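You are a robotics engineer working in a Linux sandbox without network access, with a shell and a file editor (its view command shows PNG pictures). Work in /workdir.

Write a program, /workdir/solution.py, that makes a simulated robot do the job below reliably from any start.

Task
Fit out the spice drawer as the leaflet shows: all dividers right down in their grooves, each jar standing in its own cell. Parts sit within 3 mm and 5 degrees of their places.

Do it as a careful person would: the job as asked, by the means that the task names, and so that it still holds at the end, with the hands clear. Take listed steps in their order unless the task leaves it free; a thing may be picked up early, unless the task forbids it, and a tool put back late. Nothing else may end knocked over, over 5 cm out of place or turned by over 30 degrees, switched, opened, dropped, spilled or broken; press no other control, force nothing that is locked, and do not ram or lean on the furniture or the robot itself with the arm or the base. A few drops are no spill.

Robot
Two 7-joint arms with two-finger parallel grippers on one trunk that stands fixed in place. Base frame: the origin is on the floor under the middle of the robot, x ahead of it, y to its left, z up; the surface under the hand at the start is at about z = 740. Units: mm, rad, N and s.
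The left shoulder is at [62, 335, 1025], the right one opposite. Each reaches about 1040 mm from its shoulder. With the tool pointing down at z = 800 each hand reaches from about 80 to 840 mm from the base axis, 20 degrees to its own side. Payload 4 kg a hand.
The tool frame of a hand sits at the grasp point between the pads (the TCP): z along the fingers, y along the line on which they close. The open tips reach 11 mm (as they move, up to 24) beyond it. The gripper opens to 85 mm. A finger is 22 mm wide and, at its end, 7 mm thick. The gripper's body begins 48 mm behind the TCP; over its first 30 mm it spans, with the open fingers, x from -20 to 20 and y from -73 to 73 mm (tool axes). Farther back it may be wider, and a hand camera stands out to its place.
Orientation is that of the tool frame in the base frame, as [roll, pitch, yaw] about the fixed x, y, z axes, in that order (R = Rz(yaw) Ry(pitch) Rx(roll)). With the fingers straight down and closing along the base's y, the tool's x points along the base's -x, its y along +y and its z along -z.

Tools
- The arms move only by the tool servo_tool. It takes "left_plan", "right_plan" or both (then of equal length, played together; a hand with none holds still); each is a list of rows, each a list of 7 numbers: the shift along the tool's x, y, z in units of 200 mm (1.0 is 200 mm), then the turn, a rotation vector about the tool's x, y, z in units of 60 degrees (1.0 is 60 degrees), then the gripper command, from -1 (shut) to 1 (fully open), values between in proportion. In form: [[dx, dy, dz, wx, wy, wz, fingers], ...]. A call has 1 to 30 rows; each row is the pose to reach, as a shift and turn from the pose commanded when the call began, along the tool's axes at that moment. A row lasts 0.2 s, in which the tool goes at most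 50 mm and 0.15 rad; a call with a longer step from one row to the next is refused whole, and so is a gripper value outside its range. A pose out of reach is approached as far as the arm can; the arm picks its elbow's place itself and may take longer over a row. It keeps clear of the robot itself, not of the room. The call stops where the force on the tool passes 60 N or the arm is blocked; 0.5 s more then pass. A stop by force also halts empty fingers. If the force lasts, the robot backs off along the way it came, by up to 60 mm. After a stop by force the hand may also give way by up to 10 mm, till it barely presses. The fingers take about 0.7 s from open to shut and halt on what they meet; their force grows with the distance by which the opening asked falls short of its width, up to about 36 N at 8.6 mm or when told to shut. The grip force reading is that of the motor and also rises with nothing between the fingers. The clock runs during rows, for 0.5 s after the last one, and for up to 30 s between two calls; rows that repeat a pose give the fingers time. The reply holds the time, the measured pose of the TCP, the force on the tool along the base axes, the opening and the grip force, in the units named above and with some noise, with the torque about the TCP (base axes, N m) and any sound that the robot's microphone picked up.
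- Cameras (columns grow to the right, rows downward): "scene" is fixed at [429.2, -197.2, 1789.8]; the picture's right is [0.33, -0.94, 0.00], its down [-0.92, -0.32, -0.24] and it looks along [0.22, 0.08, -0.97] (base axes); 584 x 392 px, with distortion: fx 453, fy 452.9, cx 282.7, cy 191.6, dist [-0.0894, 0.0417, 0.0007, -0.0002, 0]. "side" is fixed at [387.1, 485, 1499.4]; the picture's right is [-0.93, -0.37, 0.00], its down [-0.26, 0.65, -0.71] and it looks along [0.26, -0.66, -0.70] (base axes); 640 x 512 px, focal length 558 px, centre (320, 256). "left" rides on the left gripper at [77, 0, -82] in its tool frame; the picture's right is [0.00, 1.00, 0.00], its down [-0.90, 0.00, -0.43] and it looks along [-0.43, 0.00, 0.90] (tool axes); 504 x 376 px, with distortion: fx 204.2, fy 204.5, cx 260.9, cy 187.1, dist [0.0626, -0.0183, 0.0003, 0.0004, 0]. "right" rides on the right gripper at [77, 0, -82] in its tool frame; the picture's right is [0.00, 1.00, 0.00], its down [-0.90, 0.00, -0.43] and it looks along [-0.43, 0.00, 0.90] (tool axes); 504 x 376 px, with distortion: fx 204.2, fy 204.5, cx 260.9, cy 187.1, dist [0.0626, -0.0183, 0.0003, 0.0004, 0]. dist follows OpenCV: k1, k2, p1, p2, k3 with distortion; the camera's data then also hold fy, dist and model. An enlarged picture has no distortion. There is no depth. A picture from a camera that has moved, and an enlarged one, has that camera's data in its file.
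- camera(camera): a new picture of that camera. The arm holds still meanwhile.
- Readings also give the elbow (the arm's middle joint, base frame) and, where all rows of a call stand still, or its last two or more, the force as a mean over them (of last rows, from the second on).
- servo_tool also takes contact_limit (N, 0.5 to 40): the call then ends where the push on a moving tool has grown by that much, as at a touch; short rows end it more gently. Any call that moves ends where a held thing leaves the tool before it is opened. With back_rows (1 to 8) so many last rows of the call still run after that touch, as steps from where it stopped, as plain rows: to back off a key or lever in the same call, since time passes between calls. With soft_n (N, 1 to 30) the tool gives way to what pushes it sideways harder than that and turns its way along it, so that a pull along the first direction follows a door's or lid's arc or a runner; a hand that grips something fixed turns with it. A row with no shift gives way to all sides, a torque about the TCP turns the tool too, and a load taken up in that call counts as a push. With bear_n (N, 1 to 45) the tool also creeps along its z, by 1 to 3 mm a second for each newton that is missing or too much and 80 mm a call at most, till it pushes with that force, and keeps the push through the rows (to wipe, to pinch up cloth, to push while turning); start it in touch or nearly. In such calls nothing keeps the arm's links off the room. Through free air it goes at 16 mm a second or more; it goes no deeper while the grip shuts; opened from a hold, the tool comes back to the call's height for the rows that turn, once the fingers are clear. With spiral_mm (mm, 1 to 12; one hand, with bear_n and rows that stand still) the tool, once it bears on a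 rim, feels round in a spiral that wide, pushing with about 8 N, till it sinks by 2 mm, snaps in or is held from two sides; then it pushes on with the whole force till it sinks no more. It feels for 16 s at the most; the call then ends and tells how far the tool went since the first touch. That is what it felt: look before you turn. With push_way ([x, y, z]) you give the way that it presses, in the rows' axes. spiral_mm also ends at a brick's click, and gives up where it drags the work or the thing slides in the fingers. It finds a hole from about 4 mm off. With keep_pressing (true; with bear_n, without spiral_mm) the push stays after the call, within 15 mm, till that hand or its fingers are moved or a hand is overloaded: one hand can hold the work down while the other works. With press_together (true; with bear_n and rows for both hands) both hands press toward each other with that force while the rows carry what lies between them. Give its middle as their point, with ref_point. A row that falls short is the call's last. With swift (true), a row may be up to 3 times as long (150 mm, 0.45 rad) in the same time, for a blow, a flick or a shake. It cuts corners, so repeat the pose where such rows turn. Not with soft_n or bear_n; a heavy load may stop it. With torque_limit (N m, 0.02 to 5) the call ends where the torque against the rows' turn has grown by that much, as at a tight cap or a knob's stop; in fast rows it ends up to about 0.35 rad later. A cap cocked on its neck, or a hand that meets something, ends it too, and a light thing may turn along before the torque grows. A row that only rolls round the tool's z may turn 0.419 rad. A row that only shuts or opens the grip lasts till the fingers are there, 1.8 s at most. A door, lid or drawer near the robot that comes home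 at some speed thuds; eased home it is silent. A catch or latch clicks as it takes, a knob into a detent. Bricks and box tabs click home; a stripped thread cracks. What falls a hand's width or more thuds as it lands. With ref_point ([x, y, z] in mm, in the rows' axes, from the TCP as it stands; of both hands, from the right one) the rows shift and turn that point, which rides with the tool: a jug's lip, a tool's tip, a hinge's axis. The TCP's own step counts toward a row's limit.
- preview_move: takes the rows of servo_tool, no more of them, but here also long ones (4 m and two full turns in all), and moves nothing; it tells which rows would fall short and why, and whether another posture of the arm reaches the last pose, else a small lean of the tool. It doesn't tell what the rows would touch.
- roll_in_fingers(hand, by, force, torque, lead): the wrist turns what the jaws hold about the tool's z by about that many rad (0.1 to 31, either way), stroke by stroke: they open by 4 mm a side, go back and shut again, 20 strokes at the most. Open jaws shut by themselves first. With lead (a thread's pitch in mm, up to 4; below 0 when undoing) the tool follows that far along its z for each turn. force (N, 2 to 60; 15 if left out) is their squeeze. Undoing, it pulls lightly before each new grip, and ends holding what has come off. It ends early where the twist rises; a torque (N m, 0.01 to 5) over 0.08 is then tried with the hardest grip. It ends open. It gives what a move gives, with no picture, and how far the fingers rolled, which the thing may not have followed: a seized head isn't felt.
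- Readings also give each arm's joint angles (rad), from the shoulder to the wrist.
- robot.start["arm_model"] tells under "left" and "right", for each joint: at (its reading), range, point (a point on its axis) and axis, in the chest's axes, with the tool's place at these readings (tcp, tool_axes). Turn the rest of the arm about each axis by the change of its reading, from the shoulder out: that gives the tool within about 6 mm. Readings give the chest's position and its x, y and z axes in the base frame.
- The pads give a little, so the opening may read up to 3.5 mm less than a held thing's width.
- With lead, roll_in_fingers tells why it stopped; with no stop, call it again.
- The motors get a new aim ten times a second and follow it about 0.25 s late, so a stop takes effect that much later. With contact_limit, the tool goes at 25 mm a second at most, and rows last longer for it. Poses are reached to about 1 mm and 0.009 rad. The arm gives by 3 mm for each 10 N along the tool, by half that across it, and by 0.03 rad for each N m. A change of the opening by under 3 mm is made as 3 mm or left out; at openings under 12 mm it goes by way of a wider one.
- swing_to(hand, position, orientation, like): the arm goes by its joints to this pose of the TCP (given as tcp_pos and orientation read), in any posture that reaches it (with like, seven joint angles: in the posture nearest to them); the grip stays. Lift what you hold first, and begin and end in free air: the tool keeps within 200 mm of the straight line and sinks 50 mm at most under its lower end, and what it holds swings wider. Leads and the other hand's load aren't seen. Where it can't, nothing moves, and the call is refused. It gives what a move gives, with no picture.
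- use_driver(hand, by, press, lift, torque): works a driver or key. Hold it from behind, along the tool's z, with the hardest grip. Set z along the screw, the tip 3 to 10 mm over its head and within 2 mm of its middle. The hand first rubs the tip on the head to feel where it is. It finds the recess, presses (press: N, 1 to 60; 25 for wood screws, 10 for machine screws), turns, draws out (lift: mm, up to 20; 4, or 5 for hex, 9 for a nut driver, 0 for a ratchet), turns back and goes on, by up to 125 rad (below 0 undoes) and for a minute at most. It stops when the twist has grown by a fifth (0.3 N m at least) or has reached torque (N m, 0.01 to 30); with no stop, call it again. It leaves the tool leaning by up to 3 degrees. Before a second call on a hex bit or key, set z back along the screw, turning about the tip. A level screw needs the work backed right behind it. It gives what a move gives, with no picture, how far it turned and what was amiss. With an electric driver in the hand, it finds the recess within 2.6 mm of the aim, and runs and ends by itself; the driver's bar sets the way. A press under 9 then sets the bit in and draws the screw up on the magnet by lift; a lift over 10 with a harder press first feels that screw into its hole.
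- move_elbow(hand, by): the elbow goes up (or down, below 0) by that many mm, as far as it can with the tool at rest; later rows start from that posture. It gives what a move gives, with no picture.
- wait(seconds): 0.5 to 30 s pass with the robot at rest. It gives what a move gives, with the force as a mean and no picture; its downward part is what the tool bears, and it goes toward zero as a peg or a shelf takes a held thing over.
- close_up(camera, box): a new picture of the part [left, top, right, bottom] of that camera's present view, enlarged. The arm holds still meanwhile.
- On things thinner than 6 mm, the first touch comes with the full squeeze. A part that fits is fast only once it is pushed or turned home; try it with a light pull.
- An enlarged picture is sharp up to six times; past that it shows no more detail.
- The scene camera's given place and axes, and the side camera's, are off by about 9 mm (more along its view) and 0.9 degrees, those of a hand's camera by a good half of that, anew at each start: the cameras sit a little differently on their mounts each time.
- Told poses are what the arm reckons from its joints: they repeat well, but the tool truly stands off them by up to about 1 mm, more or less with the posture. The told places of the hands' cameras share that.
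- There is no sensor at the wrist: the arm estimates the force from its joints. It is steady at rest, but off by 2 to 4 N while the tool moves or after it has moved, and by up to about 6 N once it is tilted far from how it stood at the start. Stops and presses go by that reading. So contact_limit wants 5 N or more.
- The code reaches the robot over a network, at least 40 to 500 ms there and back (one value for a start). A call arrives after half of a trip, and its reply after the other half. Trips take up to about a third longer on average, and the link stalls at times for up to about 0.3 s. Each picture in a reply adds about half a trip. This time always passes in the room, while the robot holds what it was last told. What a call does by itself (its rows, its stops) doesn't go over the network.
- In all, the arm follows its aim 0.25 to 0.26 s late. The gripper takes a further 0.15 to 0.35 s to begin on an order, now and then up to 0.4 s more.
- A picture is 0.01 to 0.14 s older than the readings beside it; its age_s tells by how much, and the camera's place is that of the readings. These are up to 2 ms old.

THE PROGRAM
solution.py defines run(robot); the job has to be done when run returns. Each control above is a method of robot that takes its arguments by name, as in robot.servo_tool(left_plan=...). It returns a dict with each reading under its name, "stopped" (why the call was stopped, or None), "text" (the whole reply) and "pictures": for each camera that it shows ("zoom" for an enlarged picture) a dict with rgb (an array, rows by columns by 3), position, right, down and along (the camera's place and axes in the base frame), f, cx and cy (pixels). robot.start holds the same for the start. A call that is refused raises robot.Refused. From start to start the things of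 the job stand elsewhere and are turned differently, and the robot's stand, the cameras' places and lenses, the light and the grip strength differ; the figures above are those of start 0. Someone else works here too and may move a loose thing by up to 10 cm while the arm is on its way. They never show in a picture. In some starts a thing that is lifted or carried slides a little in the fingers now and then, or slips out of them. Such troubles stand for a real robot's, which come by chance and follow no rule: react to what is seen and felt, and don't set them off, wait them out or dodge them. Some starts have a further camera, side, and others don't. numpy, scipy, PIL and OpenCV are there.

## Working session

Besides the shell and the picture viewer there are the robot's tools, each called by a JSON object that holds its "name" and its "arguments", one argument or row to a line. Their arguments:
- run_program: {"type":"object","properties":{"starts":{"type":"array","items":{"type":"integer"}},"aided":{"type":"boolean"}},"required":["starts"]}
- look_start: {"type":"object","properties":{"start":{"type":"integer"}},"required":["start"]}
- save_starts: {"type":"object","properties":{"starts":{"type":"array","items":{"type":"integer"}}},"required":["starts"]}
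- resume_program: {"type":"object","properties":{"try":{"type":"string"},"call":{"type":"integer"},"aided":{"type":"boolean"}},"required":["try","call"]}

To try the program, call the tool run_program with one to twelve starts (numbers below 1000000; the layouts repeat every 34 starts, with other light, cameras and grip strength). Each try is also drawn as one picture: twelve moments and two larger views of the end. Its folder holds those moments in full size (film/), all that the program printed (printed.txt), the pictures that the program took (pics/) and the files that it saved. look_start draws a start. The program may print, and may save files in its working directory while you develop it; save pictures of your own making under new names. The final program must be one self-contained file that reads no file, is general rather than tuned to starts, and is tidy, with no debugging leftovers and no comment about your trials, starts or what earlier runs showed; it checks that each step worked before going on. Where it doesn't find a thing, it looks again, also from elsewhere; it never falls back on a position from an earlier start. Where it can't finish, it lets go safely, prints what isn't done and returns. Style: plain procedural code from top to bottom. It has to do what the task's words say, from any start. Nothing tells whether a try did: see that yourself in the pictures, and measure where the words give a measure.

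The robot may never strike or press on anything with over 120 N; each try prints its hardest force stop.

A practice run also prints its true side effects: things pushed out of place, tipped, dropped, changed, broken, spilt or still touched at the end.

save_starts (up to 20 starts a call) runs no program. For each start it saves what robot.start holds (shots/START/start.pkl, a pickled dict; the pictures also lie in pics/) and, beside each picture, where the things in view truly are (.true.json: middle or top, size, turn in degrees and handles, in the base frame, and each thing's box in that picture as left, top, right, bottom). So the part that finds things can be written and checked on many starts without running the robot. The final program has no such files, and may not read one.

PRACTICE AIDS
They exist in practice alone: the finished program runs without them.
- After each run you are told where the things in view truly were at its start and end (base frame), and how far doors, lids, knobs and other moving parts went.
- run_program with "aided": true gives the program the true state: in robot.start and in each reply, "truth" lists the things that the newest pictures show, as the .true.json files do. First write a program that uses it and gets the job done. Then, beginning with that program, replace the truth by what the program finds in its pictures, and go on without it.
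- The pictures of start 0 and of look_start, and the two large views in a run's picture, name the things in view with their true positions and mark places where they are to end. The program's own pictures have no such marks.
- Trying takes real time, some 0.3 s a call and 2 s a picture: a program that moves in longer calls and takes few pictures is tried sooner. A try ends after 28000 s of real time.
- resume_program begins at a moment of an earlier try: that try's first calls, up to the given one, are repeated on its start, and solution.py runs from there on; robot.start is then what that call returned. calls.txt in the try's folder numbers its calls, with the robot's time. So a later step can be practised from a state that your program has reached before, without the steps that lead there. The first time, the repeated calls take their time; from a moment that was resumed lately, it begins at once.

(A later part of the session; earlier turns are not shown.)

```bash
cd /workdir; cat src/c_move.py src/d_find.py
```

```text
# ---------------------------------------------------------------- moving

def told_pose(job, hand):
    pose = frame(job["now"][hand + "_tcp_pos"])
    pose[:3, :3] = Rotation.from_euler("xyz", job["now"][hand + "_orientation"]).as_matrix()
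    return pose


def width_of(job, hand):
    return job["now"][hand + "_gripper_width"]


def play(job, hand, poses, **options):
    """One call of servo_tool through these poses. Returns why it stopped, or None."""
    rows = []
    for pose in poses:
        step = inverse(job["aim"][hand]) @ pose
        row = [*step[:3, 3] / 200, *turn_of(step) / (np.pi / 3), 2 * job["jaws"][hand] / OPEN - 1]
        rows.append([float(value) for value in row])
    job["now"] = job["robot"].servo_tool(**{hand + "_plan": rows}, **options)
    distance, angle = gap_between(told_pose(job, hand), poses[-1])
    astray = distance > 20 or angle > 0.1 or "out of reach" in job["now"]["text"]
    stopped = job["now"]["stopped"] or ("the arm fell short" if astray else None)
    job["aim"][hand] = told_pose(job, hand) if stopped else poses[-1]
    dbg_move(job, hand, poses, options)  #DBG
    return stopped


def try_move(job, hand, *targets, step=35.0, **options):
    """Moves straight from target to target, `step` mm a row. Returns why it stopped early, or None."""
    poses = [job["aim"][hand]]
    for target in targets:
        start = poses[-1]
        distance, angle = gap_between(start, target)
        turn, count = turn_of(inverse(start) @ target), int(max(distance / step, angle / 0.12)) + 1
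        for share in np.arange(1, count + 1) / count:
            poses.append(frame(share * (target[:3, 3] - start[:3, 3])) @ start @ frame(turn=share * turn))
    for first in range(1, len(poses), 28):
        stopped = play(job, hand, poses[first:first + 28], **options)
        if stopped:
            return stopped
    return None


def move(job, hand, *targets, **options):
    stopped = try_move(job, hand, *targets, **options)
    if stopped:
        raise Setback(f"the {hand} hand did not get through its move ({stopped})")


def set_jaws(job, hand, opening):
    job["jaws"][hand] = opening
    play(job, hand, [job["aim"][hand]] * 3)


def settle(job, hand, target, points=((0, 0, 0),)):
    """Goes to a pose close by, in free air, and takes out what the arm misses it by at these points of the tool."""
    for _ in range(4):
        move(job, hand, target, step=10, contact_limit=15)
        if (np.abs(apply(inverse(target) @ told_pose(job, hand), points) - points) < (1.3, 0.7, 1.8)).all():
            break
        job["aim"][hand] = told_pose(job, hand)


def wrist_of(pose):
    return pose[..., :3, 3] - WRIST_TO_TCP * pose[..., :3, 2]


def wrist_distance(hand, pose):
    return np.linalg.norm(wrist_of(pose) - SHOULDER[hand], axis=-1)


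def reachable(hand, pose):
    """Whether the arm gets to a pose, or to each of a stack, with its elbow up and its fingers pointing down."""
    wrist, span = wrist_of(pose) - SHOULDER[hand], wrist_distance(hand, pose)
    out = np.hypot(wrist[..., 0], wrist[..., 1])
    sag = np.arccos(np.clip((span ** 2 + FOREARM ** 2 - UPPER_ARM ** 2) / (2 * span * FOREARM), -1, 1))
    slope = np.arctan2(wrist[..., 2], out) - sag
    bend = np.cos(slope) * (wrist[..., :2] * pose[..., :2, 2]).sum(-1) / out + np.sin(slope) * pose[..., 2, 2]
    return ((np.abs(yaw_of(pose)) < MAX_HEADING) & (span < WRIST_REACH) & (out > 250)
            & (bend > np.cos(WRIST_BEND)) & (pose[..., 2, 2] < -0.5))


def backed_off(tool, by):
    """The pose from which the fingers come onto a part: as straight above it as the slant of their pads allows."""
    way = np.array([0, 0, 1]) - tool[2, 1] * tool[:3, 1]
    return frame(by * way / np.linalg.norm(way)) @ tool


def within_reach(hand, pose):
    """The pose, moved level toward the shoulder or away from it as far as the arm needs."""
    for _ in range(100):
        span = wrist_distance(hand, pose)
        if WRIST_NEAREST <= span <= WRIST_REACH:
            break
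        way = (wrist_of(pose) - SHOULDER[hand]) * (1, 1, 0)
        pose = frame((4 if span < WRIST_NEAREST else -4) * way / np.linalg.norm(way)) @ pose
    return pose


def way_to(job, hand, target, by_way_of=()):
    """Poses that lead up, over and down to the target, with the hand and what it holds clear of the kit.

    The heading never passes the robot's own side, where the last wrist joint has its stop.
    """
    start, path = [job["aim"][hand], *by_way_of][-1], list(by_way_of)
    count = 2 + int(np.abs(angles_of(target) - angles_of(start)).max() / 0.3 + gap_between(start, target)[0] / 200)
    for position, angles in zip(np.linspace(start[:3, 3], target[:3, 3], count),
                                np.linspace(angles_of(start), angles_of(target), count)):
        pose = hand_pose(position, *angles)
        lowest = apply(pose, gripper_points(OPEN))[:, 2].min()
        if job["holder"] == hand:
            kind, held = job["held"]
            lowest = min(lowest, lowest_of(kind, pose @ held) - JAR_SAG * (kind in JARS))
        path.append(within_reach(hand, raised(pose, max(0, CLEAR_Z - lowest))))
    return [*path, target]


def parking_pose(hand):
    """Out at the hand's own side, out of the other's way and of the scene camera's view."""
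    return hand_pose((400, SIDE[hand] * 620, 1050), SIDE[hand] * 0.3, 0.1)


def is_twisted(job, hand):
    joints = np.array(job["now"][hand + "_joint angles"])
    return (np.abs(joints[[0, 2, 4]]).max() > 1.9 or joints[[1, 3, 5]].min() < 0.05
            or abs(yaw_of(job["aim"][hand])) > MAX_HEADING + 0.5)


def unwind(job, hand):
    """Swings an arm from high up to its parking place, into a posture in which its joints are far from their stops."""
    here, pose = job["aim"][hand], parking_pose(hand)
    x, y, z = here[:3, 3]
    away = (min(0, 500 - x), SIDE[hand] * max(0, 200 - SIDE[hand] * y), max(0, 1020 - z))
    if np.linalg.norm(away) > 30:
        try_move(job, hand, *way_to(job, hand, within_reach(hand, frame(away) @ here)))
    try:
        job["now"] = job["robot"].swing_to(hand=hand, position=pose[:3, 3].tolist(), like=EASY_POSTURE,
                                           orientation=Rotation.from_matrix(pose[:3, :3]).as_euler("xyz").tolist())
    except job["robot"].Refused:
        dbg("SWING REFUSED")  #DBG
        return
    job["aim"][hand] = told_pose(job, hand)
    dbg_move(job, hand, [pose], {"contact_limit": "swing"})  #DBG


def go_empty(job, hand, target):
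    """Takes an empty hand to a pose, by way of its parking place if the arm has to be unwound."""
    distance, angle = gap_between(job["aim"][hand], target)
    if distance < 25 and angle < 0.1:
        return
    job["jaws"][hand] = OPEN
    if is_twisted(job, hand) or try_move(job, hand, *way_to(job, hand, target)):
        unwind(job, hand)
        move(job, hand, *way_to(job, hand, target))


def park(job, hand):
    go_empty(job, hand, parking_pose(hand))


def viewing_pose(hand, point, heading, lean, distance, dip=0.3):
    """A pose in which the hand's camera has the point `dip` rad from the tool's z toward the fingers."""
    pose = hand_pose((0, 0, 0), heading, lean)
    target = apply(pose, np.array([77 - distance * np.sin(dip), 0, -82 + distance * np.cos(dip)]))
    return within_reach(hand, frame(point - target) @ pose)


def watch(job, hand):
    """Stands a hand off at its own side, from where its camera looks slantwise at what is held over the drawer."""
    heading = -SIDE[hand] + np.clip(wrap(yaw_of(job["drawer"]), np.pi / 2), -0.15, 0.15)
    go_empty(job, hand, viewing_pose(hand, apply(job["drawer"], (0, 0, WALL_TOP + 20)), heading, 0.85, 560, 0.0))


# ---------------------------------------------------------------- finding things

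def look(job, camera, around=None, radius=0.0):
    """A new view from a camera, enlarged to what lies within `radius` mm of the point `around` if that is given."""
    if around is None:
        reply = job["robot"].camera(camera=camera)
    else:
        lens = job["lens"][camera]
        lens = {**lens, "pose": told_pose(job, camera) @ lens["pose"] @ job["mount"][camera]}
        size = np.array(lens["inside"].shape[::-1])
        half = size * min(0.5, radius * lens["f"][0] / np.linalg.norm(around - lens["pose"][:3, 3]) / size[0])
        middle = np.clip(project(lens, around), half, size - half)
        reply = job["robot"].close_up(camera=camera, box=[int(value) for value in (*middle - half, *middle + half)])
    picture = reply["pictures"][camera if around is None else "zoom"]
    dbg_pic(job, camera, picture, reply)  #DBG
    hands = [part for hand in HANDS for part in gripper_boxes(told_pose(job, hand), width_of(job, hand))]
    return make_view(picture, job["mount"][camera], job["gains"][camera], hands)


def see_drawer(job, view, slack=(10, 10, 2, 0.005, 0.005, 0.05), boxes=(), anywhere=True):
    """The drawer's pose in a view, or None: first where it was last, then around there, then anywhere."""
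    model, last = drawer_model(job["fitted"]), job["drawer"]
    fits, rounds = [], []
    if last is not None:
        pose, share = fit_pose([view], model, last, slack, boxes)
        if share > 0.85:
            dbg_drawer(job, pose, share)  #DBG
            return pose
        rounds = [(last @ grid(spread(30, 6), spread(30, 6), z, 0, 0, spread(0.06, 0.03)), 6, 0.8)
                  for z in sorted(spread(slack[2], 6), key=abs)]
    if anywhere:
        rounds.append((grid(np.arange(400, 900, 12), spread(400, 12), MAT_Z, 0, 0, spread(np.pi, 0.087)), 12, 0.7))
    for poses, step, enough in rounds:
        if all(merit < enough for _, merit in fits):
            found = search([view], model, poses, np.array([0.7, 0.7, 0.3, 0, 0, 0.004]) * step, step)
            fits += fits_among([view], model, found, slack, boxes)
    pose, merit = fits_among([view], model, [max(fits, key=lambda fit: fit[1])[0]], slack, boxes)[0]
    dbg_drawer(job, pose, merit)  #DBG
    unmoved = last is not None and gap_between(last, pose)[0] < 6
    return pose if merit > (0.5 if unmoved else 0.65) else None


def align_to_drawer(job, view, boxes=()):
    """Corrects a distant view's camera pose so that it has the drawer where that is known to be."""
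    seen = see_drawer(job, view, (15, 15, 15, 0.01, 0.01, 0.05), boxes)
    if seen is None or gap_between(seen, job["drawer"])[0] > 15:
        raise Setback("the other hand does not see the drawer where it should be")
    view["pose"] = job["drawer"] @ inverse(seen) @ view["pose"]


def level(drawer):
    x, y, rim = apply(drawer, (0, 0, WALL_TOP))
    return upright(x, y, np.clip(rim - WALL_TOP, MAT_Z - 2.5, MAT_Z + 2.5), yaw_of(drawer))


def over_drawer(job):
    return apply(job["drawer"], (0, 0, WALL_TOP))


def find_drawer(job):
    """Finds the drawer roughly with the scene camera or, failing that, from above with either hand."""
    for camera in CAMERAS:
        for hand in HANDS:
            park(job, hand)
        if camera in HANDS:
            go_empty(job, camera, viewing_pose(camera, np.array([650, 0, MAT_Z]), 0, 0.5, 420))
        seen = see_drawer(job, look(job, camera), (15, 15, 15, 0.01, 0.01, 0.05))
        if seen is not None:
            job["drawer"] = level(seen)
            return
    raise Setback("the drawer is not to be seen")


def measure_drawer(job, hand):
    """Takes the drawer's pose from close above it. Returns the view."""
    go_empty(job, hand, viewing_pose(hand, over_drawer(job), 0, 0.4, 240))
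    view = look(job, hand)
    seen = see_drawer(job, view)
    if seen is None:
        raise Setback("the drawer is not where it was")
    job["drawer"], job["measured by"] = level(seen), hand
    return view


def calibrate(job, hand):
    """Finds how a hand's camera sits on its mount and how it tints things, from several views of the drawer."""
    views, poses = [], []
    park(job, OTHER[hand])
    for heading, lean, distance in ((0, 25, 260), (80, 5, 215), (-10, 0, 200), (-100, 15, 215), (-60, 40, 215)):
        heading, lean = np.radians([SIDE[hand] * heading, lean])
        go_empty(job, hand, viewing_pose(hand, over_drawer(job), heading, lean, distance))
        view = look(job, hand)
        seen = see_drawer(job, view, (15, 15, 18, 0.012, 0.012, 0.05))
        if seen is not None:
            views.append(view)
            poses.append(seen)
            job["drawer"] = level(seen)
    if len(views) < 4:
        raise Setback(f"the {hand} camera does not see the drawer well")
    mount, drawer, miss = solve_mount(views, poses, job["drawer"])
    dbg("mount", hand, six(mount), six(drawer), miss)  #DBG
    if miss > 3:
        raise Setback(f"the views of the {hand} camera do not agree")
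    job["mount"][hand], job["gains"][hand], job["drawer"] = mount, colour_gains(views, poses), level(drawer)
    dbg("gains", job["gains"][hand])  #DBG
    job["calibrated"].add(hand)


def things_about(job, but=None):
    """All known parts as (kind, pose), without the loose one at `but`."""
    return ([(kind, job["drawer"] @ place) for kind, place in job["fitted"]]
            + [(kind, pose) for kind, pose in job["loose"] if pose is not but])


def steps_left(job):
    """The places that are still empty, in the leaflet's order."""
    return [(kind, place) for kind in KINDS for place in places_of(kind)
            if not any(name == kind and np.allclose(seat, place) for name, seat in job["fitted"])]


def missing_kinds(job):
    kinds = [kind for kind in KINDS for _ in places_of(kind)]
    for kind, _ in things_about(job):
        kinds.remove(kind)
    return kinds


def obstacles(job, but=None):
    return drawer_boxes(job["drawer"]) + [part_box(*thing) for thing in things_about(job, but)]


def in_the_open(job, kind, poses, leeway=0.0):
    """Those of the poses in which a part would not lie inside something known; long and short dividers may mesh."""
    parts = [part_box(name, pose) for name, pose in things_about(job) if {name, kind} != set(LENGTH)]
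    boxes = drawer_boxes(job["drawer"]) + ground_boxes(job["home"][:3, 3]) + parts
    return poses[clearance(poses, body_points(kind), boxes) > (14 if kind in JARS else 1.2) - leeway]


def standing_guesses(job, views, kind, middle):
    """Likely poses of a part that stands on the mat around `middle`."""
    step, turns = (7, 0) if kind in JARS else (9, spread(np.pi / 2, 0.07))
    top = job["drawer"][2, 3] + height_of(kind)
    poses = grid(middle[0] + spread(220, step), middle[1] + spread(220, step), top, 0, 0, turns)
    outside = np.abs(apply(inverse(job["drawer"]), poses[:, :3, 3])[:, :2]) > (HALF_U + 20, HALF_V + 20)
    wander = (15 if kind in LENGTH else 6, 6, 1, 0, 0, 0.04)
    return search(views, model_of(kind), poses[outside.any(1)], wander, step, keep=3 * len(places_of(kind)))


def fallen_guesses(job, views, kind, middle):
    """Likely poses of a part that lies in any way around `middle`: jars by colour, dividers by an edge or face."""
    centre = upright(*middle[:2], job["drawer"][2, 3])
    if kind in JARS:
        spots = combined(centre, grid(spread(240, 9), spread(240, 9), np.arange(4, 150, 9), 0, 0, 0))
        votes = sum(colour_mask(view, kind)[pixel_index(view, project(view, spots[:, :3, 3]))] for view in views)
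        spots = spots[(votes >= 2) & (distances(spots[:, :3, 3], obstacles(job)) > 8)]
        spots = spots[::1 + len(spots) // 4000]
        axes = combined(grid(0, 0, 0, 0, 0, np.arange(0, 6.28, 0.35)), grid(0, 0, 0, 0, np.arange(0, 3.2, 0.39), 0))
        poses, wander = combined(spots, axes, frame((0, 0, 20))), (6, 6, 6, 0.2, 0.2, 0)
    else:
        edge, far_edge = (line((-100, y, 0), (100, y, 0), spacing=16) for y in (0, DIVIDER_HEIGHT))
        face = edge + far_edge + patch(spread(90, 45), (14, 42), [0], (0, 0, 1))
        starts = combined(centre, grid(0, 0, 0, 0, 0, spread(np.pi / 2, 0.065)),
                          grid(spread(160, 40), spread(220, 9), np.arange(6, 120, 14), 0, 0, 0))
        edges = [search(views, {**model_of(kind), "edges": np.array(rows, float)}, starts @ frame(turn=(0, slope, 0)),
                        (15, 5, 8, 0, 0.06, 0.04), 8, keep=40)
                 for rows, slope in [(face, 0), *product([edge], spread(0.45, 0.11))]]
        rolls = grid(spread(40, 20), 0, 0, np.arange(0, 6.28, 0.26), 0, 0)
        poses, wander = combined(np.concatenate(edges), rolls), (12, 3, 3, 0.15, 0.02, 0.02)
    poses = in_the_open(job, kind, poses, 3.7)
    return search(views, model_of(kind), poses, wander, 6, keep=25) if len(poses) else poses


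def stray_guesses(job, views, kind, middle):
    """Likely poses of a part that lies around `middle`, or of a divider that stands on top of the drawer."""
    poses = fallen_guesses(job, views, kind, middle)
    if kind in JARS:
        return poses
    perches = grid(spread(HALF_U, 9), spread(HALF_V, 9), WALL_TOP + DIVIDER_HEIGHT - 4, 0, 0, spread(np.pi / 2, 0.07))
    return np.r_[poses, search(views, model_of(kind), job["drawer"] @ perches, (15, 6, 5, 0, 0.03, 0.04), 9)]


def guesses_in(job, views, middle, guess_with):
    """First guesses at the missing parts, each as its kind, its pose and the views."""
    guesses = []
    for kind in dict.fromkeys(missing_kinds(job)):
        shifts = grid(spread(PITCH, PITCH) if kind in LENGTH else 0, 0, 0, 0, 0, 0)
        flips = [np.eye(4), upside_down(kind)] if guess_with is stray_guesses else np.eye(4)
        guesses += [(kind, pose, views) for pose in combined(guess_with(job, views, kind, middle), shifts, flips)]
    return guesses


def rate_guess(job, kind, pose, views):
    """Fits a guess to its views. Returns how sure it then is, and the guess.

    A part is seldom upside down, and less likely to be where the fingers have shut in vain.
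    """
    model, boxes = model_of(kind), obstacles(job)
    if not len(in_the_open(job, kind, pose[None], 3)):
        return 0, (kind, pose, views)
    pose, merit = fits_among(views, model, [pose], (4, 4, 3, 0.06, 0.06 if kind in JARS else 0.02, 0.03), boxes)[0]
    merit = merit + 0.1 if kind in JARS else certainty(views, model, pose, boxes)
    in_vain = any(distances(tool[:3, 3], [part_box(kind, pose)]) < 15 for tool in job["failed"])
    merit -= 0.25 * (pose[2, 2] < -0.5) + 0.06 * in_vain
    return merit * len(in_the_open(job, kind, pose[None])), (kind, pose, views)


def sure_enough(job):
    return SURE - 0.01 * job["setbacks"]


def note_parts(job, guesses, least):
    """Adds the surest guesses to the loose parts, while they are at least so sure. Returns the rest, the best first.

    Each part that is found may hide others of its kind, which are therefore rated anew.
    """
    rated, stale = [(1, guess) for guess in guesses], KINDS
    while True:
        rated = [rate_guess(job, *guess) if guess[0] in stale else (merit, guess)
                 for merit, guess in rated if guess[0] in missing_kinds(job)]
        rated = sorted((rating for rating in rated if rating[0] > 0.4), key=lambda rating: -rating[0])
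        if rated: dbg_part(job, "found" if rated[0][0] >= least else "   not", *rated[0][1][:2], rated[0][0])  #DBG
        if not rated or rated[0][0] < least:
            return [guess for _, guess in rated]
        kind, pose, _ = rated.pop(0)[1]
        job["loose"].append((kind, pose))
        stale = [kind]


def views_around(job, hand, point):
    """Three views of a point by one hand, from different sides, and from other ones after each setback."""
    park(job, OTHER[hand])
    views, swerve = [], 0.3 * np.sin(2 * job["setbacks"])
    for heading, lean in ((-0.9, 0.7), (0.9, 0.7), (0, 0.25)):
        go_empty(job, hand, viewing_pose(hand, point, SIDE[hand] * (heading + swerve), lean, 300, 0.2))
        views.append(look(job, hand))
    return views


def drawer_views(job, hand):
    """Two views of the drawer and what is in it: from above by this hand, and slantwise by the other."""
    watch(job, OTHER[hand])
    views = [measure_drawer(job, hand), look(job, OTHER[hand], over_drawer(job), 230)]
    align_to_drawer(job, views[1])
    return views


def pose_in_place(job, views, kind, place):
    """A part's pose relative to its place, from what stands out of the drawer; None if it doesn't show there."""
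    model, want = model_of(kind), job["drawer"] @ place
    model["edges"] = model["edges"][model["edges"][:, 0, 2] > (-25 if kind in JARS else -1)]
    hidden = drawer_boxes(job["drawer"]) + [part_box(name, job["drawer"] @ seat) for name, seat in job["fitted"]
                                            if not np.allclose(seat, place)]
    slack = (2, 2, 3, 0.003, 0.003, 0.003) if kind in JARS else (0.5, 0.5, 3, 0.003, 0.02, 0.003)
    play = (-1.5, 1.5) if kind in JARS else 0
    pose, merit = fits_among(views, model, want @ grid(play, play, (-1.5, 1.5), 0, 0, 0), slack, hidden)[0]
    dbg("  misfit", kind, six(inverse(want) @ pose), merit, true_err(job, kind, pose))  #DBG
    return inverse(want) @ pose if merit > (0.5 if kind in JARS else 0.66) else None


def is_seated(job, views, kind, place):
    offset, ends = pose_in_place(job, views, kind, place), [(end * LENGTH.get(kind, 0) / 2, 0, 0) for end in (-1, 1)]
    return offset is not None and np.abs(apply(offset, ends) - ends).max() < SEATED


def look_for_strays(job, looks, doubtful):
    """Searches the views for parts that lie in any way, and then looks again wherever one may be."""
    for views, middle in looks:
        doubtful += note_parts(job, guesses_in(job, views, middle, stray_guesses), SURE + 0.1)[:20]
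    doubtful = note_parts(job, doubtful, SURE + 0.1)
    for _ in range(3):
        if missing_kinds(job) and doubtful:
            middle = middle_of(*doubtful[0][:2])
            near = [np.linalg.norm(middle_of(*guess[:2]) - middle) < 100 for guess in doubtful]
            views = views_around(job, HANDS[int(middle[1] < job["home"][1, 3])], middle)
            guesses = [(kind, pose, views) for (kind, pose, _), is_near in zip(doubtful, near) if is_near]
            note_parts(job, guesses + guesses_in(job, views, middle, stray_guesses), sure_enough(job))
            doubtful = [guess for guess, is_near in zip(doubtful, near) if not is_near]


def survey(job):
    """Finds all parts: standing beside the drawer, or else in their places, or else lying near or far."""
    job["loose"], looks, doubtful = [], [], []
    for hand in HANDS:
        middle = apply(job["home"], (0, 0, 40)) + (0, SIDE[hand] * 290, 0)
        if missing_kinds(job):
            looks.append((views_around(job, hand, middle), middle))
            doubtful += note_parts(job, guesses_in(job, *looks[-1], standing_guesses), sure_enough(job))[:20]
    if missing_kinds(job):
        hand = HANDS[job["setbacks"] % 2]
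        views = drawer_views(job, hand)
        for kind, place in steps_left(job):
            if kind in missing_kinds(job) and is_seated(job, views, kind, place):
                job["fitted"].append((kind, place))
    if missing_kinds(job):
        look_for_strays(job, [(views_around(job, hand, over_drawer(job)), over_drawer(job)), *looks], doubtful)
    for hand, aside in product(HANDS, (560, 150)):
        middle = apply(job["home"], (0, 0, 20)) + (-100, SIDE[hand] * aside, 0)
        if missing_kinds(job) and job["setbacks"] > 1:
            look_for_strays(job, [(views_around(job, hand, middle), middle)], [])


def look_closely(job, hand, kind, part):
    """Measures a loose part with the camera of the hand that is above it. Returns its new pose."""
    slack = (3, 3, 1, 0.003, 0.003, 0.003) if kind in JARS else (1, 2.5, 1, 0.005, 0.003, 0.015)
    guesses = part @ grid((0, -4, 4) if kind in JARS else 0, (0, -4, 4), 0, 0, 0, 0)
    seen, merit = fits_among([look(job, hand)], model_of(kind), guesses, slack, obstacles(job, part))[0]
    dbg_part(job, "close", kind, seen, merit)  #DBG
    if merit < 0.5:
        raise Setback(f"the {kind} part is not where it was")
    job["loose"] = [(name, seen if pose is part else pose) for name, pose in job["loose"]]
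    return seen


def locate_held(job, views):
    """Measures how the part sits in the fingers, where it may have slid and turned. Returns its pose."""
    (kind, held), tool = job["held"], told_pose(job, job["holder"])
    model, pads, closing = model_of(kind), tool @ frame((0, 0, 10)), np.abs(held[1, :3])
    slack = np.r_[3 - 2 * closing, 0.005 + 0.025 * closing]
    slips = combined(pads, grid(spread(16, 4), 0, np.arange(-12, 33, 4), 0, spread(0.6, 0.035), 0),
                     inverse(pads) @ tool @ held)
    guesses = search(views, model, slips, np.r_[3 - 2.5 * closing, 0.002 + 0.02 * closing], 4)
    kept, moved = (fits_among(views, model, poses, slack, obstacles(job))[0] for poses in ([tool @ held], guesses))
    pose, merit = moved if moved[1] > kept[1] + 0.03 else kept
    dbg_held(job, job["holder"], kind, tool @ held, pose, kept[1], moved[1])  #DBG
    if merit < 0.45:
        raise Setback("it is not clear how the part sits in the fingers")
    job["held"] = kind, inverse(tool) @ pose
    return pose


def work_views(job, hand, kind, pose):
    """Views by both hands of a part that this hand has over or in the drawer.

    The drawer's pose is renewed too, if the hand sees enough of it past the part.
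    """
    own, hidden = look(job, hand), [part_box(kind, pose)]
    drawer = see_drawer(job, own, boxes=hidden, anywhere=False)
    if drawer is not None:
        job["drawer"] = level(drawer)
    watch(job, OTHER[hand])
    slantwise = look(job, OTHER[hand], (over_drawer(job) + middle_of(kind, pose)) / 2, 250)
    align_to_drawer(job, slantwise, hidden)
    return [own, slantwise]


def measure_held(job, hand):
    kind, held = job["held"]
    return locate_held(job, work_views(job, hand, kind, told_pose(job, hand) @ held))
```

```bash
cd /workdir; cat src/e_plan.py; cat sum.sh ev.sh sh.sh; cat dev/check042.py dev/t_must.py dev/plain.py dev/inj.py
```

```text
# ---------------------------------------------------------------- planning

def tips_at(position, lean, width, heading=0.0):
    """The tool's pose that has the ends of the fingers, shut to `width`, at this position."""
    return hand_pose(position, heading, lean) @ frame((0, 0, -tip_depth(width)))


@lru_cache
def top_grips(kind):
    """Ways to hold a part for putting it in, the best first, each as its cost and the tool's pose on the part."""
    offsets = {"long": {0: 0, -54: 9, 54: 9, -27: 7, 27: 7, -76: 18, 76: 18},
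               "short": {27: 0, -27: 2, -81: 18, 81: 18}}.get(kind, {0: 0})
    sinks = {31: 0, 19: 14} if kind in JARS else {36: 0, 30: 6, 24: 16, 16: 36, 11: 46, 7: 75}
    leans = {0: 18, 10: 9, 15: 4, 20: 0, 25: 3, 30: 8, 35: 15, 40: 23, 45: 33}
    grips, width = [], width_in(kind, np.eye(4))
    for lean, sink, offset in product(leans, sinks, offsets):
        angle = np.radians(lean)
        grip = tips_at((offset + sink * np.tan(angle) / 2, 0, -sink), angle, width)
        if apply(grip, [(-20, 0, -50), (-38, 0, -85)])[:, 2].min() > 12:
            grips.append((leans[lean] + sinks[sink] + offsets[offset], grip))
    return sorted(grips, key=lambda grip: grip[0])


def twists_for(kind, lean):
    """The angles by which the jaws may stand askew to a part that leans so much out of their plane."""
    is_leaning = kind in LENGTH and 0.1 < abs(lean) < 2 * MAX_TWIST
    return np.clip(lean, -MAX_TWIST, MAX_TWIST) * np.array([0, 0.5, 1] if is_leaning else [0])


def upper_grips(kind, part):
    """Ways to take a part by the end that is up, the best first.

    Each is its cost, the turn about its foot by which the shutting jaws raise the part, and their grip on it then.
    """
    flip = upside_down(kind) if part[2, 2] < 0 else np.eye(4)
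    foot, grips = flip @ frame((0, 0, -height_of(kind))), []
    for twist in twists_for(kind, wrap(np.arctan2(-part[2, 1], part[2, 2]), np.pi)):
        righting = foot @ frame(turn=(twist, 0, 0)) @ inverse(foot)
        grips += [(cost + 40 * abs(twist), righting, flip @ grip) for cost, grip in top_grips(kind)
                  if not twist or apply(grip, (0, 0, tip_depth(THICK)))[2] < -20]
    return sorted(grips, key=lambda grip: grip[0])


def side_grips(kind, part):
    """Ways to take a part that lies, in the same form: a divider by its long edges, a jar by its lower half."""
    grips = []
    for twist in twists_for(kind, -np.arctan2(part[2, 2], abs(part[2, 1]))):
        if kind in JARS:
            side, offsets, sinks = frame((0, 0, -64), (0, np.pi / 2, 0)), (0, -10), {14: 0, 8: 5, 3: 14}
        else:
            side = frame((0, 0, -DIVIDER_HEIGHT / 2), (np.pi / 2 + twist, 0, 0))
            side = side @ frame((0, 0, -DIVIDER_HEIGHT / 2 * abs(np.sin(twist))))
            offsets, sinks = spread(LENGTH[kind] / 2 - 20, 13.5), {20: 0, 11: 4, 2.8: 14, 1: 26}
        for lean, sink, offset, heading in product(spread(0.7, 0.23), sinks, offsets, (0, np.pi)):
            grip = side @ tips_at((offset, 0, 11 * abs(np.sin(lean)) - sink), lean, width_in(kind, side), heading)
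            cost = sinks[sink] + (0.15 * abs(offset) + 20 * abs(lean)) * (3 if sink < 5 else 1) + 50 * abs(twist)
            if sink < 15 or abs(twist) < 0.2:
                grips.append((cost, np.eye(4), grip))
    return grips


def play_for(righting):
    """How much wider than a part the jaws have to go round it."""
    return PICK_PLAY + 2 * DIVIDER_HEIGHT * abs(righting[1, 2])


def hover_of(kind, grip):
    """How far above its seat a part is let go: the fingers on a jar stop at the rim, and it slides down its cell."""
    room = JAR_HEIGHT - ENTRY + apply(grip, gripper_points(2 * JAR_RADIUS))[:, 2].min()
    return 5.5 - room if kind in JARS and room < 2.5 else 0.0


@lru_cache
def turns_of(kind):
    """The turns about its upright that leave a part's shape as it is."""
    return grid(0, 0, 0, 0, 0, np.radians(np.arange(0, 360, 15 if kind in JARS else 180)))


def best_turn(job, hand, kind, grip, pose, boxes, opened_by):
    """The cost, and the turn of a part at `pose`, with which a grip suits the hand best; None if none does."""
    tools, best = pose @ turns_of(kind) @ grip, None
    lift, ground = max(CLEAR_Z - lowest_of(kind, pose), 20), min(job["drawer"][2, 3], lowest_of(kind, pose) + 1)
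    boxes = [*boxes, box(np.eye(4), (0, -2000, 0), (2000, 2000, ground - GRAZE))]
    points = np.concatenate([gripper_points(width_in(kind, grip) + more) for more in (0, opened_by)])
    costs = 0.02 * wrist_distance(hand, tools) + np.abs(yaw_of(tools)) + 30 * np.abs(tools[:, 2, 1])
    costs[~(reachable(hand, tools) & reachable(hand, raised(tools, lift)))] = np.inf
    for index in np.argsort(costs):
        if costs[index] < (best[0] if best else np.inf):
            approach = np.array([backed_off(tools[index], by) for by in (0, 20, 45, 75, 110)])
            room = min(clearance(approach[:-1], points, boxes).min(),
                       clearance(approach[-1], gripper_points(OPEN), boxes))
            failures = sum(np.less(gap_between(tools[index], tool), (12, 0.2)).all() for tool in job["failed"])
            cost = costs[index] + 4 * max(0, 5.5 - room) + 15 * failures
            if room > 1.5 and (best is None or cost < best[0]):
                best = cost, turns_of(kind)[index]
    return best


def best_pick(job, hand, kind, grip, part, righting, boxes):
    return best_turn(job, hand, kind, grip, part @ righting, boxes + holder_boxes(job["stands"]), play_for(righting))


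def best_put(job, hand, kind, grip, place, boxes):
    return best_turn(job, hand, kind, grip, raised(job["drawer"] @ place, hover_of(kind, grip)), boxes, 8)


def plan_direct(job, kind, part, place):
    """The easiest way for one hand to take a part to its place, or None."""
    boxes, best = obstacles(job, part), None
    for (cost, righting, grip), hand in product(upper_grips(kind, part), HANDS):
        cost += (30 if kind in JARS else 12) * is_across(job, hand, part)
        if best is None or cost + 20 < best["cost"]:
            pick = best_pick(job, hand, kind, grip, part, righting, boxes)
            put = pick and best_put(job, hand, kind, grip, place, boxes)
            if put and (best is None or cost + put[0] + pick[0] < best["cost"]):
                best = {"cost": cost + put[0] + pick[0], "hand": hand, "kind": kind, "part": part,
                        "righting": righting, "grip": pick[1] @ grip, "goal": place @ put[1] @ inverse(pick[1])}
    return best


def is_across(job, hand, part):
    return SIDE[hand] * (part - job["drawer"])[1, 3] < -60


def hands_apart(kind, first, second):
    """How far two hands on one part stay from each other, while the second comes and the first goes."""
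    openings = [width_in(kind, grip) + HANDOVER_PLAY for grip in (first, second)]
    coming, going = (combined(grip, grid(0, 0, (0, -25, -50), 0, 0, 0)) for grip in (second, first))
    return min(clearance(coming, gripper_points(openings[1]), gripper_boxes(first, openings[0])).min(),
               clearance(going, gripper_points(openings[0]), gripper_boxes(second, openings[1])).min())


def plan_meeting(job, giver, kind, first, second):
    """The cost, and the part's pose over the drawer, at which the other hand best takes it over; or None."""
    taker = OTHER[giver]
    slants = np.array([hand_pose((0, 0, 0), *angles)
                       for angles in product(spread(1.6, 0.2), spread(0.9, 0.15), spread(0.9, 0.15))])
    poses = slants[slants[:, 2, 2] < -0.55] @ inverse(second)
    poses = poses[(poses @ first)[:, 2, 2] < -0.55]
    poses[:, :3, 3] -= middle_of(kind, poses)
    poses[:, 2, 3] += CLEAR_Z + 15 - lowest_of(kind, poses)
    shifts = grid((0, -50, -100), spread(60, 60), 0, 0, 0, 0)
    poses = combined(frame(job["drawer"][:3, 3] * (1, 1, 0)), shifts, poses)
    gives, takes = poses @ first, poses @ second
    apart = SIDE[giver] * (wrist_of(gives) - wrist_of(takes))[:, 1]
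    costs = (0.05 * np.linalg.norm((middle_of(kind, poses) - job["drawer"][:3, 3])[:, :2], axis=1) - 0.05 * apart
             + sum(60 * (1 + tools[:, 2, 2]) ** 2 + 3 * yaw_of(tools) ** 2 for tools in (gives, takes)))
    fine = apart > 220
    for hand, tools in ((giver, gives), (taker, takes)):
        fine &= reachable(hand, tools) & reachable(hand, tools @ frame((0, 0, -110)))
        fine[fine] = apply(tools[fine], gripper_points(OPEN))[:, :, 2].min(1) > CLEAR_Z - 10
    return (costs[fine].min(), poses[fine][costs[fine].argmin()]) if fine.any() else None


def plan_handover(job, kind, part, place):
    """The easiest way for one hand to lift a part that lies, and for the other to take it over and put it in."""
    boxes, options = obstacles(job, part), []
    grips = side_grips(kind, part) + upper_grips(kind, part)[:200]
    for giver in HANDS:
        picks, puts = [], []
        for cost, righting, grip in grips:
            pick = best_pick(job, giver, kind, grip, part, righting, boxes)
            picks += [(cost + pick[0] + 12 * is_across(job, giver, part), righting, pick[1] @ grip)] if pick else []
        for cost, grip in top_grips(kind):
            put = best_put(job, OTHER[giver], kind, grip, place, boxes)
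            puts += [(cost + put[0], turn @ grip, place @ put[1] @ inverse(turn))
                     for turn in (turns_of(kind)[::3 if kind in JARS else 1] if put else ())]
        options += [(pick[0] + put[0], giver, *pick[1:], *put[1:]) for pick, put in product(picks, puts)]
    plans, options = [], sorted(options, key=lambda option: option[0])
    for cost, giver, righting, first, second, goal in options[:1000] + options[1000::len(options) // 2000 + 1]:
        meeting = hands_apart(kind, first, second) > 10 and plan_meeting(job, giver, kind, first, second)
        if meeting:
            plans.append({"cost": 100 + cost + meeting[0], "hand": giver, "kind": kind, "part": part,
                          "righting": righting, "grip": first, "meeting": meeting[1], "second": second, "goal": goal})
        if len(plans) == 30:
            break
    return min(plans, key=lambda plan: plan["cost"], default=None)


def is_astray(job, kind, pose):
    """Whether a loose part does not simply stand on the mat."""
    return pose[2, 2] < np.cos(0.08) or lowest_of(kind, pose) > job["drawer"][2, 3] + 6


def is_loaded(job):
    """Whether a loose part lies in the drawer or on it."""
    inside = [box(job["drawer"], (-HALF_U - WALL, PANEL_FRONT, 0), (HALF_U + WALL, HALF_V + WALL, 200))]
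    return any(clearance(pose, body_points(kind), inside) < 0 for kind, pose in job["loose"])


def plan_step(job, kind, place):
    """The easiest way to fill a place with a loose part of its kind, or None. One that is astray goes first."""
    parts = [part for name, part in job["loose"] if name == kind]
    astray = [part for part in parts if is_astray(job, kind, part)]
    others = [] if astray and is_loaded(job) else parts
    for planner, some in ((plan_direct, astray), (plan_handover, astray), (plan_direct, others)):
        plans = [plan for plan in (planner(job, kind, part, place) for part in some) if plan]
        if plans:
            return min(plans, key=lambda plan: plan["cost"])
    return None


def plan_drag(job, kind, part, place):
    """The hand, and its poses, with which shut fingers draw a divider sideways to where it can be taken; or None."""
    job, options = {**job, "loose": [thing for thing in job["loose"] if thing[1] is not part]}, []
    for by in (-45, -25, 25, 45):
        shifts = np.array([frame(share * by * np.cross(part[:3, 0], (0, 0, 1))) for share in np.linspace(0, 1, 6)])
        is_free = len(in_the_open(job, kind, shifts @ part, 2)) == len(shifts)
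        plan = is_free and plan_handover(job, kind, shifts[-1] @ part, place)
        for hand, heading, lean in product(HANDS, spread(1.6, 0.4), (0, 0.2, 0.4)) if plan else ():
            poses = shifts @ tips_at(middle_of(kind, part) + (0, 0, 5), lean, 0, heading)
            if (reachable(hand, np.r_[poses, raised(poses, 110)]).all()
                    and clearance(poses, gripper_points(0), obstacles(job)).min() > 3):
                options.append((plan["cost"] + 0.05 * wrist_distance(hand, poses[0]) + 30 * lean, hand, poses))
    return min(options, key=lambda option: option[0])[1:] if options else None


def cost_of_rest(job):
    """The cost of the hardest step that is left, and much more for each step that can't be done."""
    job, costs, hopeless = {**job, "fitted": list(job["fitted"])}, [0], 0
    for kind, place in steps_left(job):
        plan = plan_step(job, kind, place)
        hopeless += plan is None
        if plan:
            costs.append(plan["cost"])
            job["loose"] = [(name, pose) for name, pose in job["loose"] if pose is not plan["part"]]
            job["fitted"].append((kind, place))
    return max(costs) + 300 * hopeless


def drawer_outline():
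    along, u, v = np.linspace(-1, 1, 13), HALF_U + WALL, HALF_V + WALL
    points = [*product(along * u, [v]), *product((-u, u), along * HALF_V),
              *product(along * PANEL_HALF, (PANEL_BACK, PANEL_FRONT)), (0, PANEL_FRONT - 22)]
    return np.array([(x, y, z) for x, y in points for z in (5, 20, 45)])


def plan_drawer(job):
    """Where the drawer should stand for the rest of the job: as it is, or nearer the robot and away from the parts."""
    here, parts = job["drawer"], [part_box(*thing) for thing in job["stands"] + job["loose"]]
    cost, best, room = cost_of_rest(job), here, clearance(here, drawer_outline(), parts)
    for shift in sorted(job["home"][0, 3] - here[0, 3] - np.linspace(0, MAX_SLIDE, 8), key=abs):
        if cost < 56 + 0.1 * abs(shift):
            break
        stands = [frame((shift, aside, 0)) @ here for aside in sorted(spread(40, 10), key=abs)]
        stand = max(stands, key=lambda pose: min(clearance(pose, drawer_outline(), parts), 38))
        if gap_between(stand, here)[0] > 12 and clearance(stand, drawer_outline(), parts) > min(room, 10):
            trial = cost_of_rest({**job, "drawer": stand}) + 6 + 0.1 * abs(shift)
            if trial < cost:
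                cost, best = trial, stand
    return best
#!/bin/sh
for r in /workdir/runs/$1_*; do echo "=== $(basename $r) $(grep -c SEATED $r/printed.txt) seated $(grep -E '^END' $r/printed.txt)"; /workdir/sh.sh $(basename $r) ${2:-170} | grep -E "^(TROUBLE|Setback|INJ|FINAL|Not|Trace|.*Error|.*MEET|SWING)"; done
#!/bin/sh
# ev.sh RUNDIR : the events of a recovery
/workdir/sh.sh $1 ${2:-140} | grep -E "^(== |  found|  close|missing|TRO|Set|   !|INJ|FINAL|Not|Trace|.*Error|HOME|END|SEATED)" | python3 -c "
import sys,re
for l in sys.stdin:
    if re.match(r'  (found|close)',l) and l.rstrip().endswith('tilt 0'):
        e=eval(re.search(r'true (\[.*\])',l).group(1))
        if max(map(abs,e))<4: continue
    if l.startswith('==') and float(l.split()[4])<56: continue
    if l.startswith('SEATED'): print(l.split()[1][0].upper(),end=' '); continue
    if 'INHAND' in l and 'jar' in l and l.rstrip().endswith('tilt 0'): continue
    print(l,end='')
"
#!/bin/sh
grep -v "^ *$" /workdir/runs/$1/printed.txt | grep -vE "^   (pic|mv)" | sed 's/, /,/g' | cut -c1-${2:-150}
import sys; sys.path.insert(0,'/workdir')
from solution import *
# start drawer (x,y,yaw), end drawer, longs, shorts (x,y,yaw), jars chili..pepper (x,y); all z were 794 / 811
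R={
110:((693,-50,-89),(686,-50,-90),[(760,-50,-90),(706,-50,-90),(652,-50,-90)],[(706,-131,0),(706,-23,0),(705,32,0),(705,-77,0)],[(786,58),(785,6),(786,-48),(787,-103)]),
111:((655,-112,-90),(655,-112,-90),[(729,-112,90),(675,-112,-90),(621,-112,-90)],[(674,-193,0),(675,-31,0),(675,-85,0),(675,-139,0)],[(756,-4),(756,-56),(755,-111),(757,-166)]),
112:((629,-61,175),(630,-61,175),[(628,-81,-5),(623,-134,-5),(633,-27,-5)],[(547,-73,85),(601,-78,85),(709,-88,85),(654,-83,85)],[(727,-169),(676,-167),(620,-162),(565,-157)]),
113:((609,-3,2),(608,-5,2),[(609,-38,2),(605,69,2),(607,15,2)],[(688,18,92),(580,14,92),(527,12,92),(634,16,92)],[(496,92),(550,93),(604,96),(658,98)]),
114:((752,-77,-86),(753,-76,-86),[(773,-75,-86),(827,-71,-86),(719,-78,-86)],[(767,6,4),(771,-47,4),(775,-102,4),(778,-155,4)],[(846,39),(849,-15),(853,-69),(858,-123)]),
115:((703,-123,-9),(701,-123,-8),[(704,-103,-8),(711,-49,-8),(696,-156,-8)],[(623,-92,82),(677,-99,82),(731,-107,82),(784,-114,82)],[(607,-9),(659,-17),(715,-22),(767,-31)]),
116:((736,-85,-4),(737,-102,-5),[(738,-81,-5),(743,-28,-5),(734,-135,-5)],[(765,-84,85),(658,-75,85),(711,-80,85),(819,-88,85)],[(636,8),(690,3),(745,0),(799,-5)]),
117:((700,-106,-89),(698,-106,-89),[(772,-104,91),(664,-106,-89),(718,-105,-89)],[(718,-132,1),(716,-24,1),(717,-79,1),(719,-186,1)],[(797,4),(796,-49),(800,-103),(800,-157)]),
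118:((715,-160,-89),(709,-159,-89),[(783,-158,91),(729,-159,-89),(675,-159,-89)],[(728,-78,1),(729,-132,1),(729,-185,1),(730,-239,1)],[(808,-49),(808,-104),(809,-157),(811,-211)]),
119:((691,-78,-87),(688,-78,-87),[(761,-75,-87),(708,-77,-87),(654,-80,-87)],[(711,-158,3),(704,4,3),(706,-50,3),(709,-104,3)],[(782,34),(786,-19),(790,-73),(791,-127)]),
}
for s,(d0,d,L,S,J) in R.items():
    D=upright(d[0],d[1],MAT_Z,np.radians(d[2]))@frame((0,20,0))
    parts=[('long',np.array([*p[:2],794.])) for p in L]+[('short',np.array([*p[:2],794.])) for p in S]+[(k,np.array([*p,811.])) for k,p in zip(JARS,J)]
    offs=lambda D:[min((apply(inverse(D),c)-middle_of(k,p) for p in places_of(k)),key=np.linalg.norm) for k,c in parts]
    f=lambda x:[v[1] if k=='long' else v[0] for v,(k,c) in zip(offs(D@upright(x[0],x[1],0,x[2]/100)),parts) if k in LENGTH]+list(x*(1,1,0.7))
    x=least_squares(f,np.zeros(3)).x
    n=np.linalg.norm(offs(D@upright(x[0],x[1],0,x[2]/100)),axis=1); raw=np.linalg.norm(offs(D),axis=1)
    ang=max([abs(wrap(p[2]-d[2],180)) for p in L]+[abs(wrap(p[2]-d[2]-90,180)) for p in S])
    print(s,f'dividers {n[:7].max():.1f} jars',np.round(n[7:],1),f'| unrefined max {raw.max():.1f} | turn {ang} | drawer moved {np.hypot(d[0]-d0[0],d[1]-d0[1]):.0f} mm')
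    print('     ',[np.round(v[:2],1).tolist() for v in offs(D@upright(x[0],x[1],0,x[2]/100))[7:]], 'yaw',d[2])
import sys
exec(open('/workdir/dev/lib.py').read())
import os
def pic(run,name):
    p=json.load(open(f'/workdir/runs/{run}/pics/{name}.json')); p['rgb']=cv2.imread(f'/workdir/runs/{run}/pics/{name}.png')[:,:,::-1].copy(); return p
def calib(run,hand,d):
    names=sorted(f[:-4] for f in os.listdir(f'/workdir/runs/{run}/pics') if f.endswith(hand+'.png'))[1:]
    job=dict(drawer=upright(d[0],d[1],MAT_Z,np.radians(d[2]))@frame((0,20,0)),fitted=[],loose=[],failed=[],setbacks=0,stands=[])
    job['home']=job['drawer']
    vs=[make_view(pic(run,n)) for n in names[:5]]; ps=[see_drawer(job,v,(15, 15, 18, 0.012, 0.012, 0.05)) for v in vs]
    vs,ps=zip(*[(v,p) for v,p in zip(vs,ps) if p is not None])
    mount,drawer,miss=solve_mount(vs,ps,job['drawer']); job['drawer']=level(drawer)
    return job,mount,colour_gains(vs,ps),names[5:]
def hue(view,pts):
    c=np.log(np.maximum(colours_at(view,project(view,pts)),0)+2); return np.c_[c[:,0]-c[:,1],c[:,2]-c[:,1],c[:,:2].max(1)]
if __name__=='__main__':
    run='042_start117'; job,mount,gains,names=calib(run,'left',(700,-106,-89)); print(gains)
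    vs=[make_view(pic(run,n),mount,gains) for n in names[:3]]
    for k,xy in zip(JARS,((800,233),(728,246),(652,245),(559,252))):
        P=upright(*xy,MAT_Z+90); m=model_of(k)
        print(k,'rated',round(rate_guess(job,k,P,vs)[0],2),'credit',round(credit(vs,m,P,[]),2))
        for v in vs:
            pts=apply(P,visible_samples(v,P,m,[])[1]); top=pts[:,2]>MAT_Z+89
            print('    top',np.median(hue(v,pts[top]),0),'side',np.median(hue(v,pts[~top]),0) if (~top).any() else '',COLOURS[k])


INJECT = {"long": 0.5, "short": 0.5}
SALT = 7
MAX_SETBACKS = 4
```

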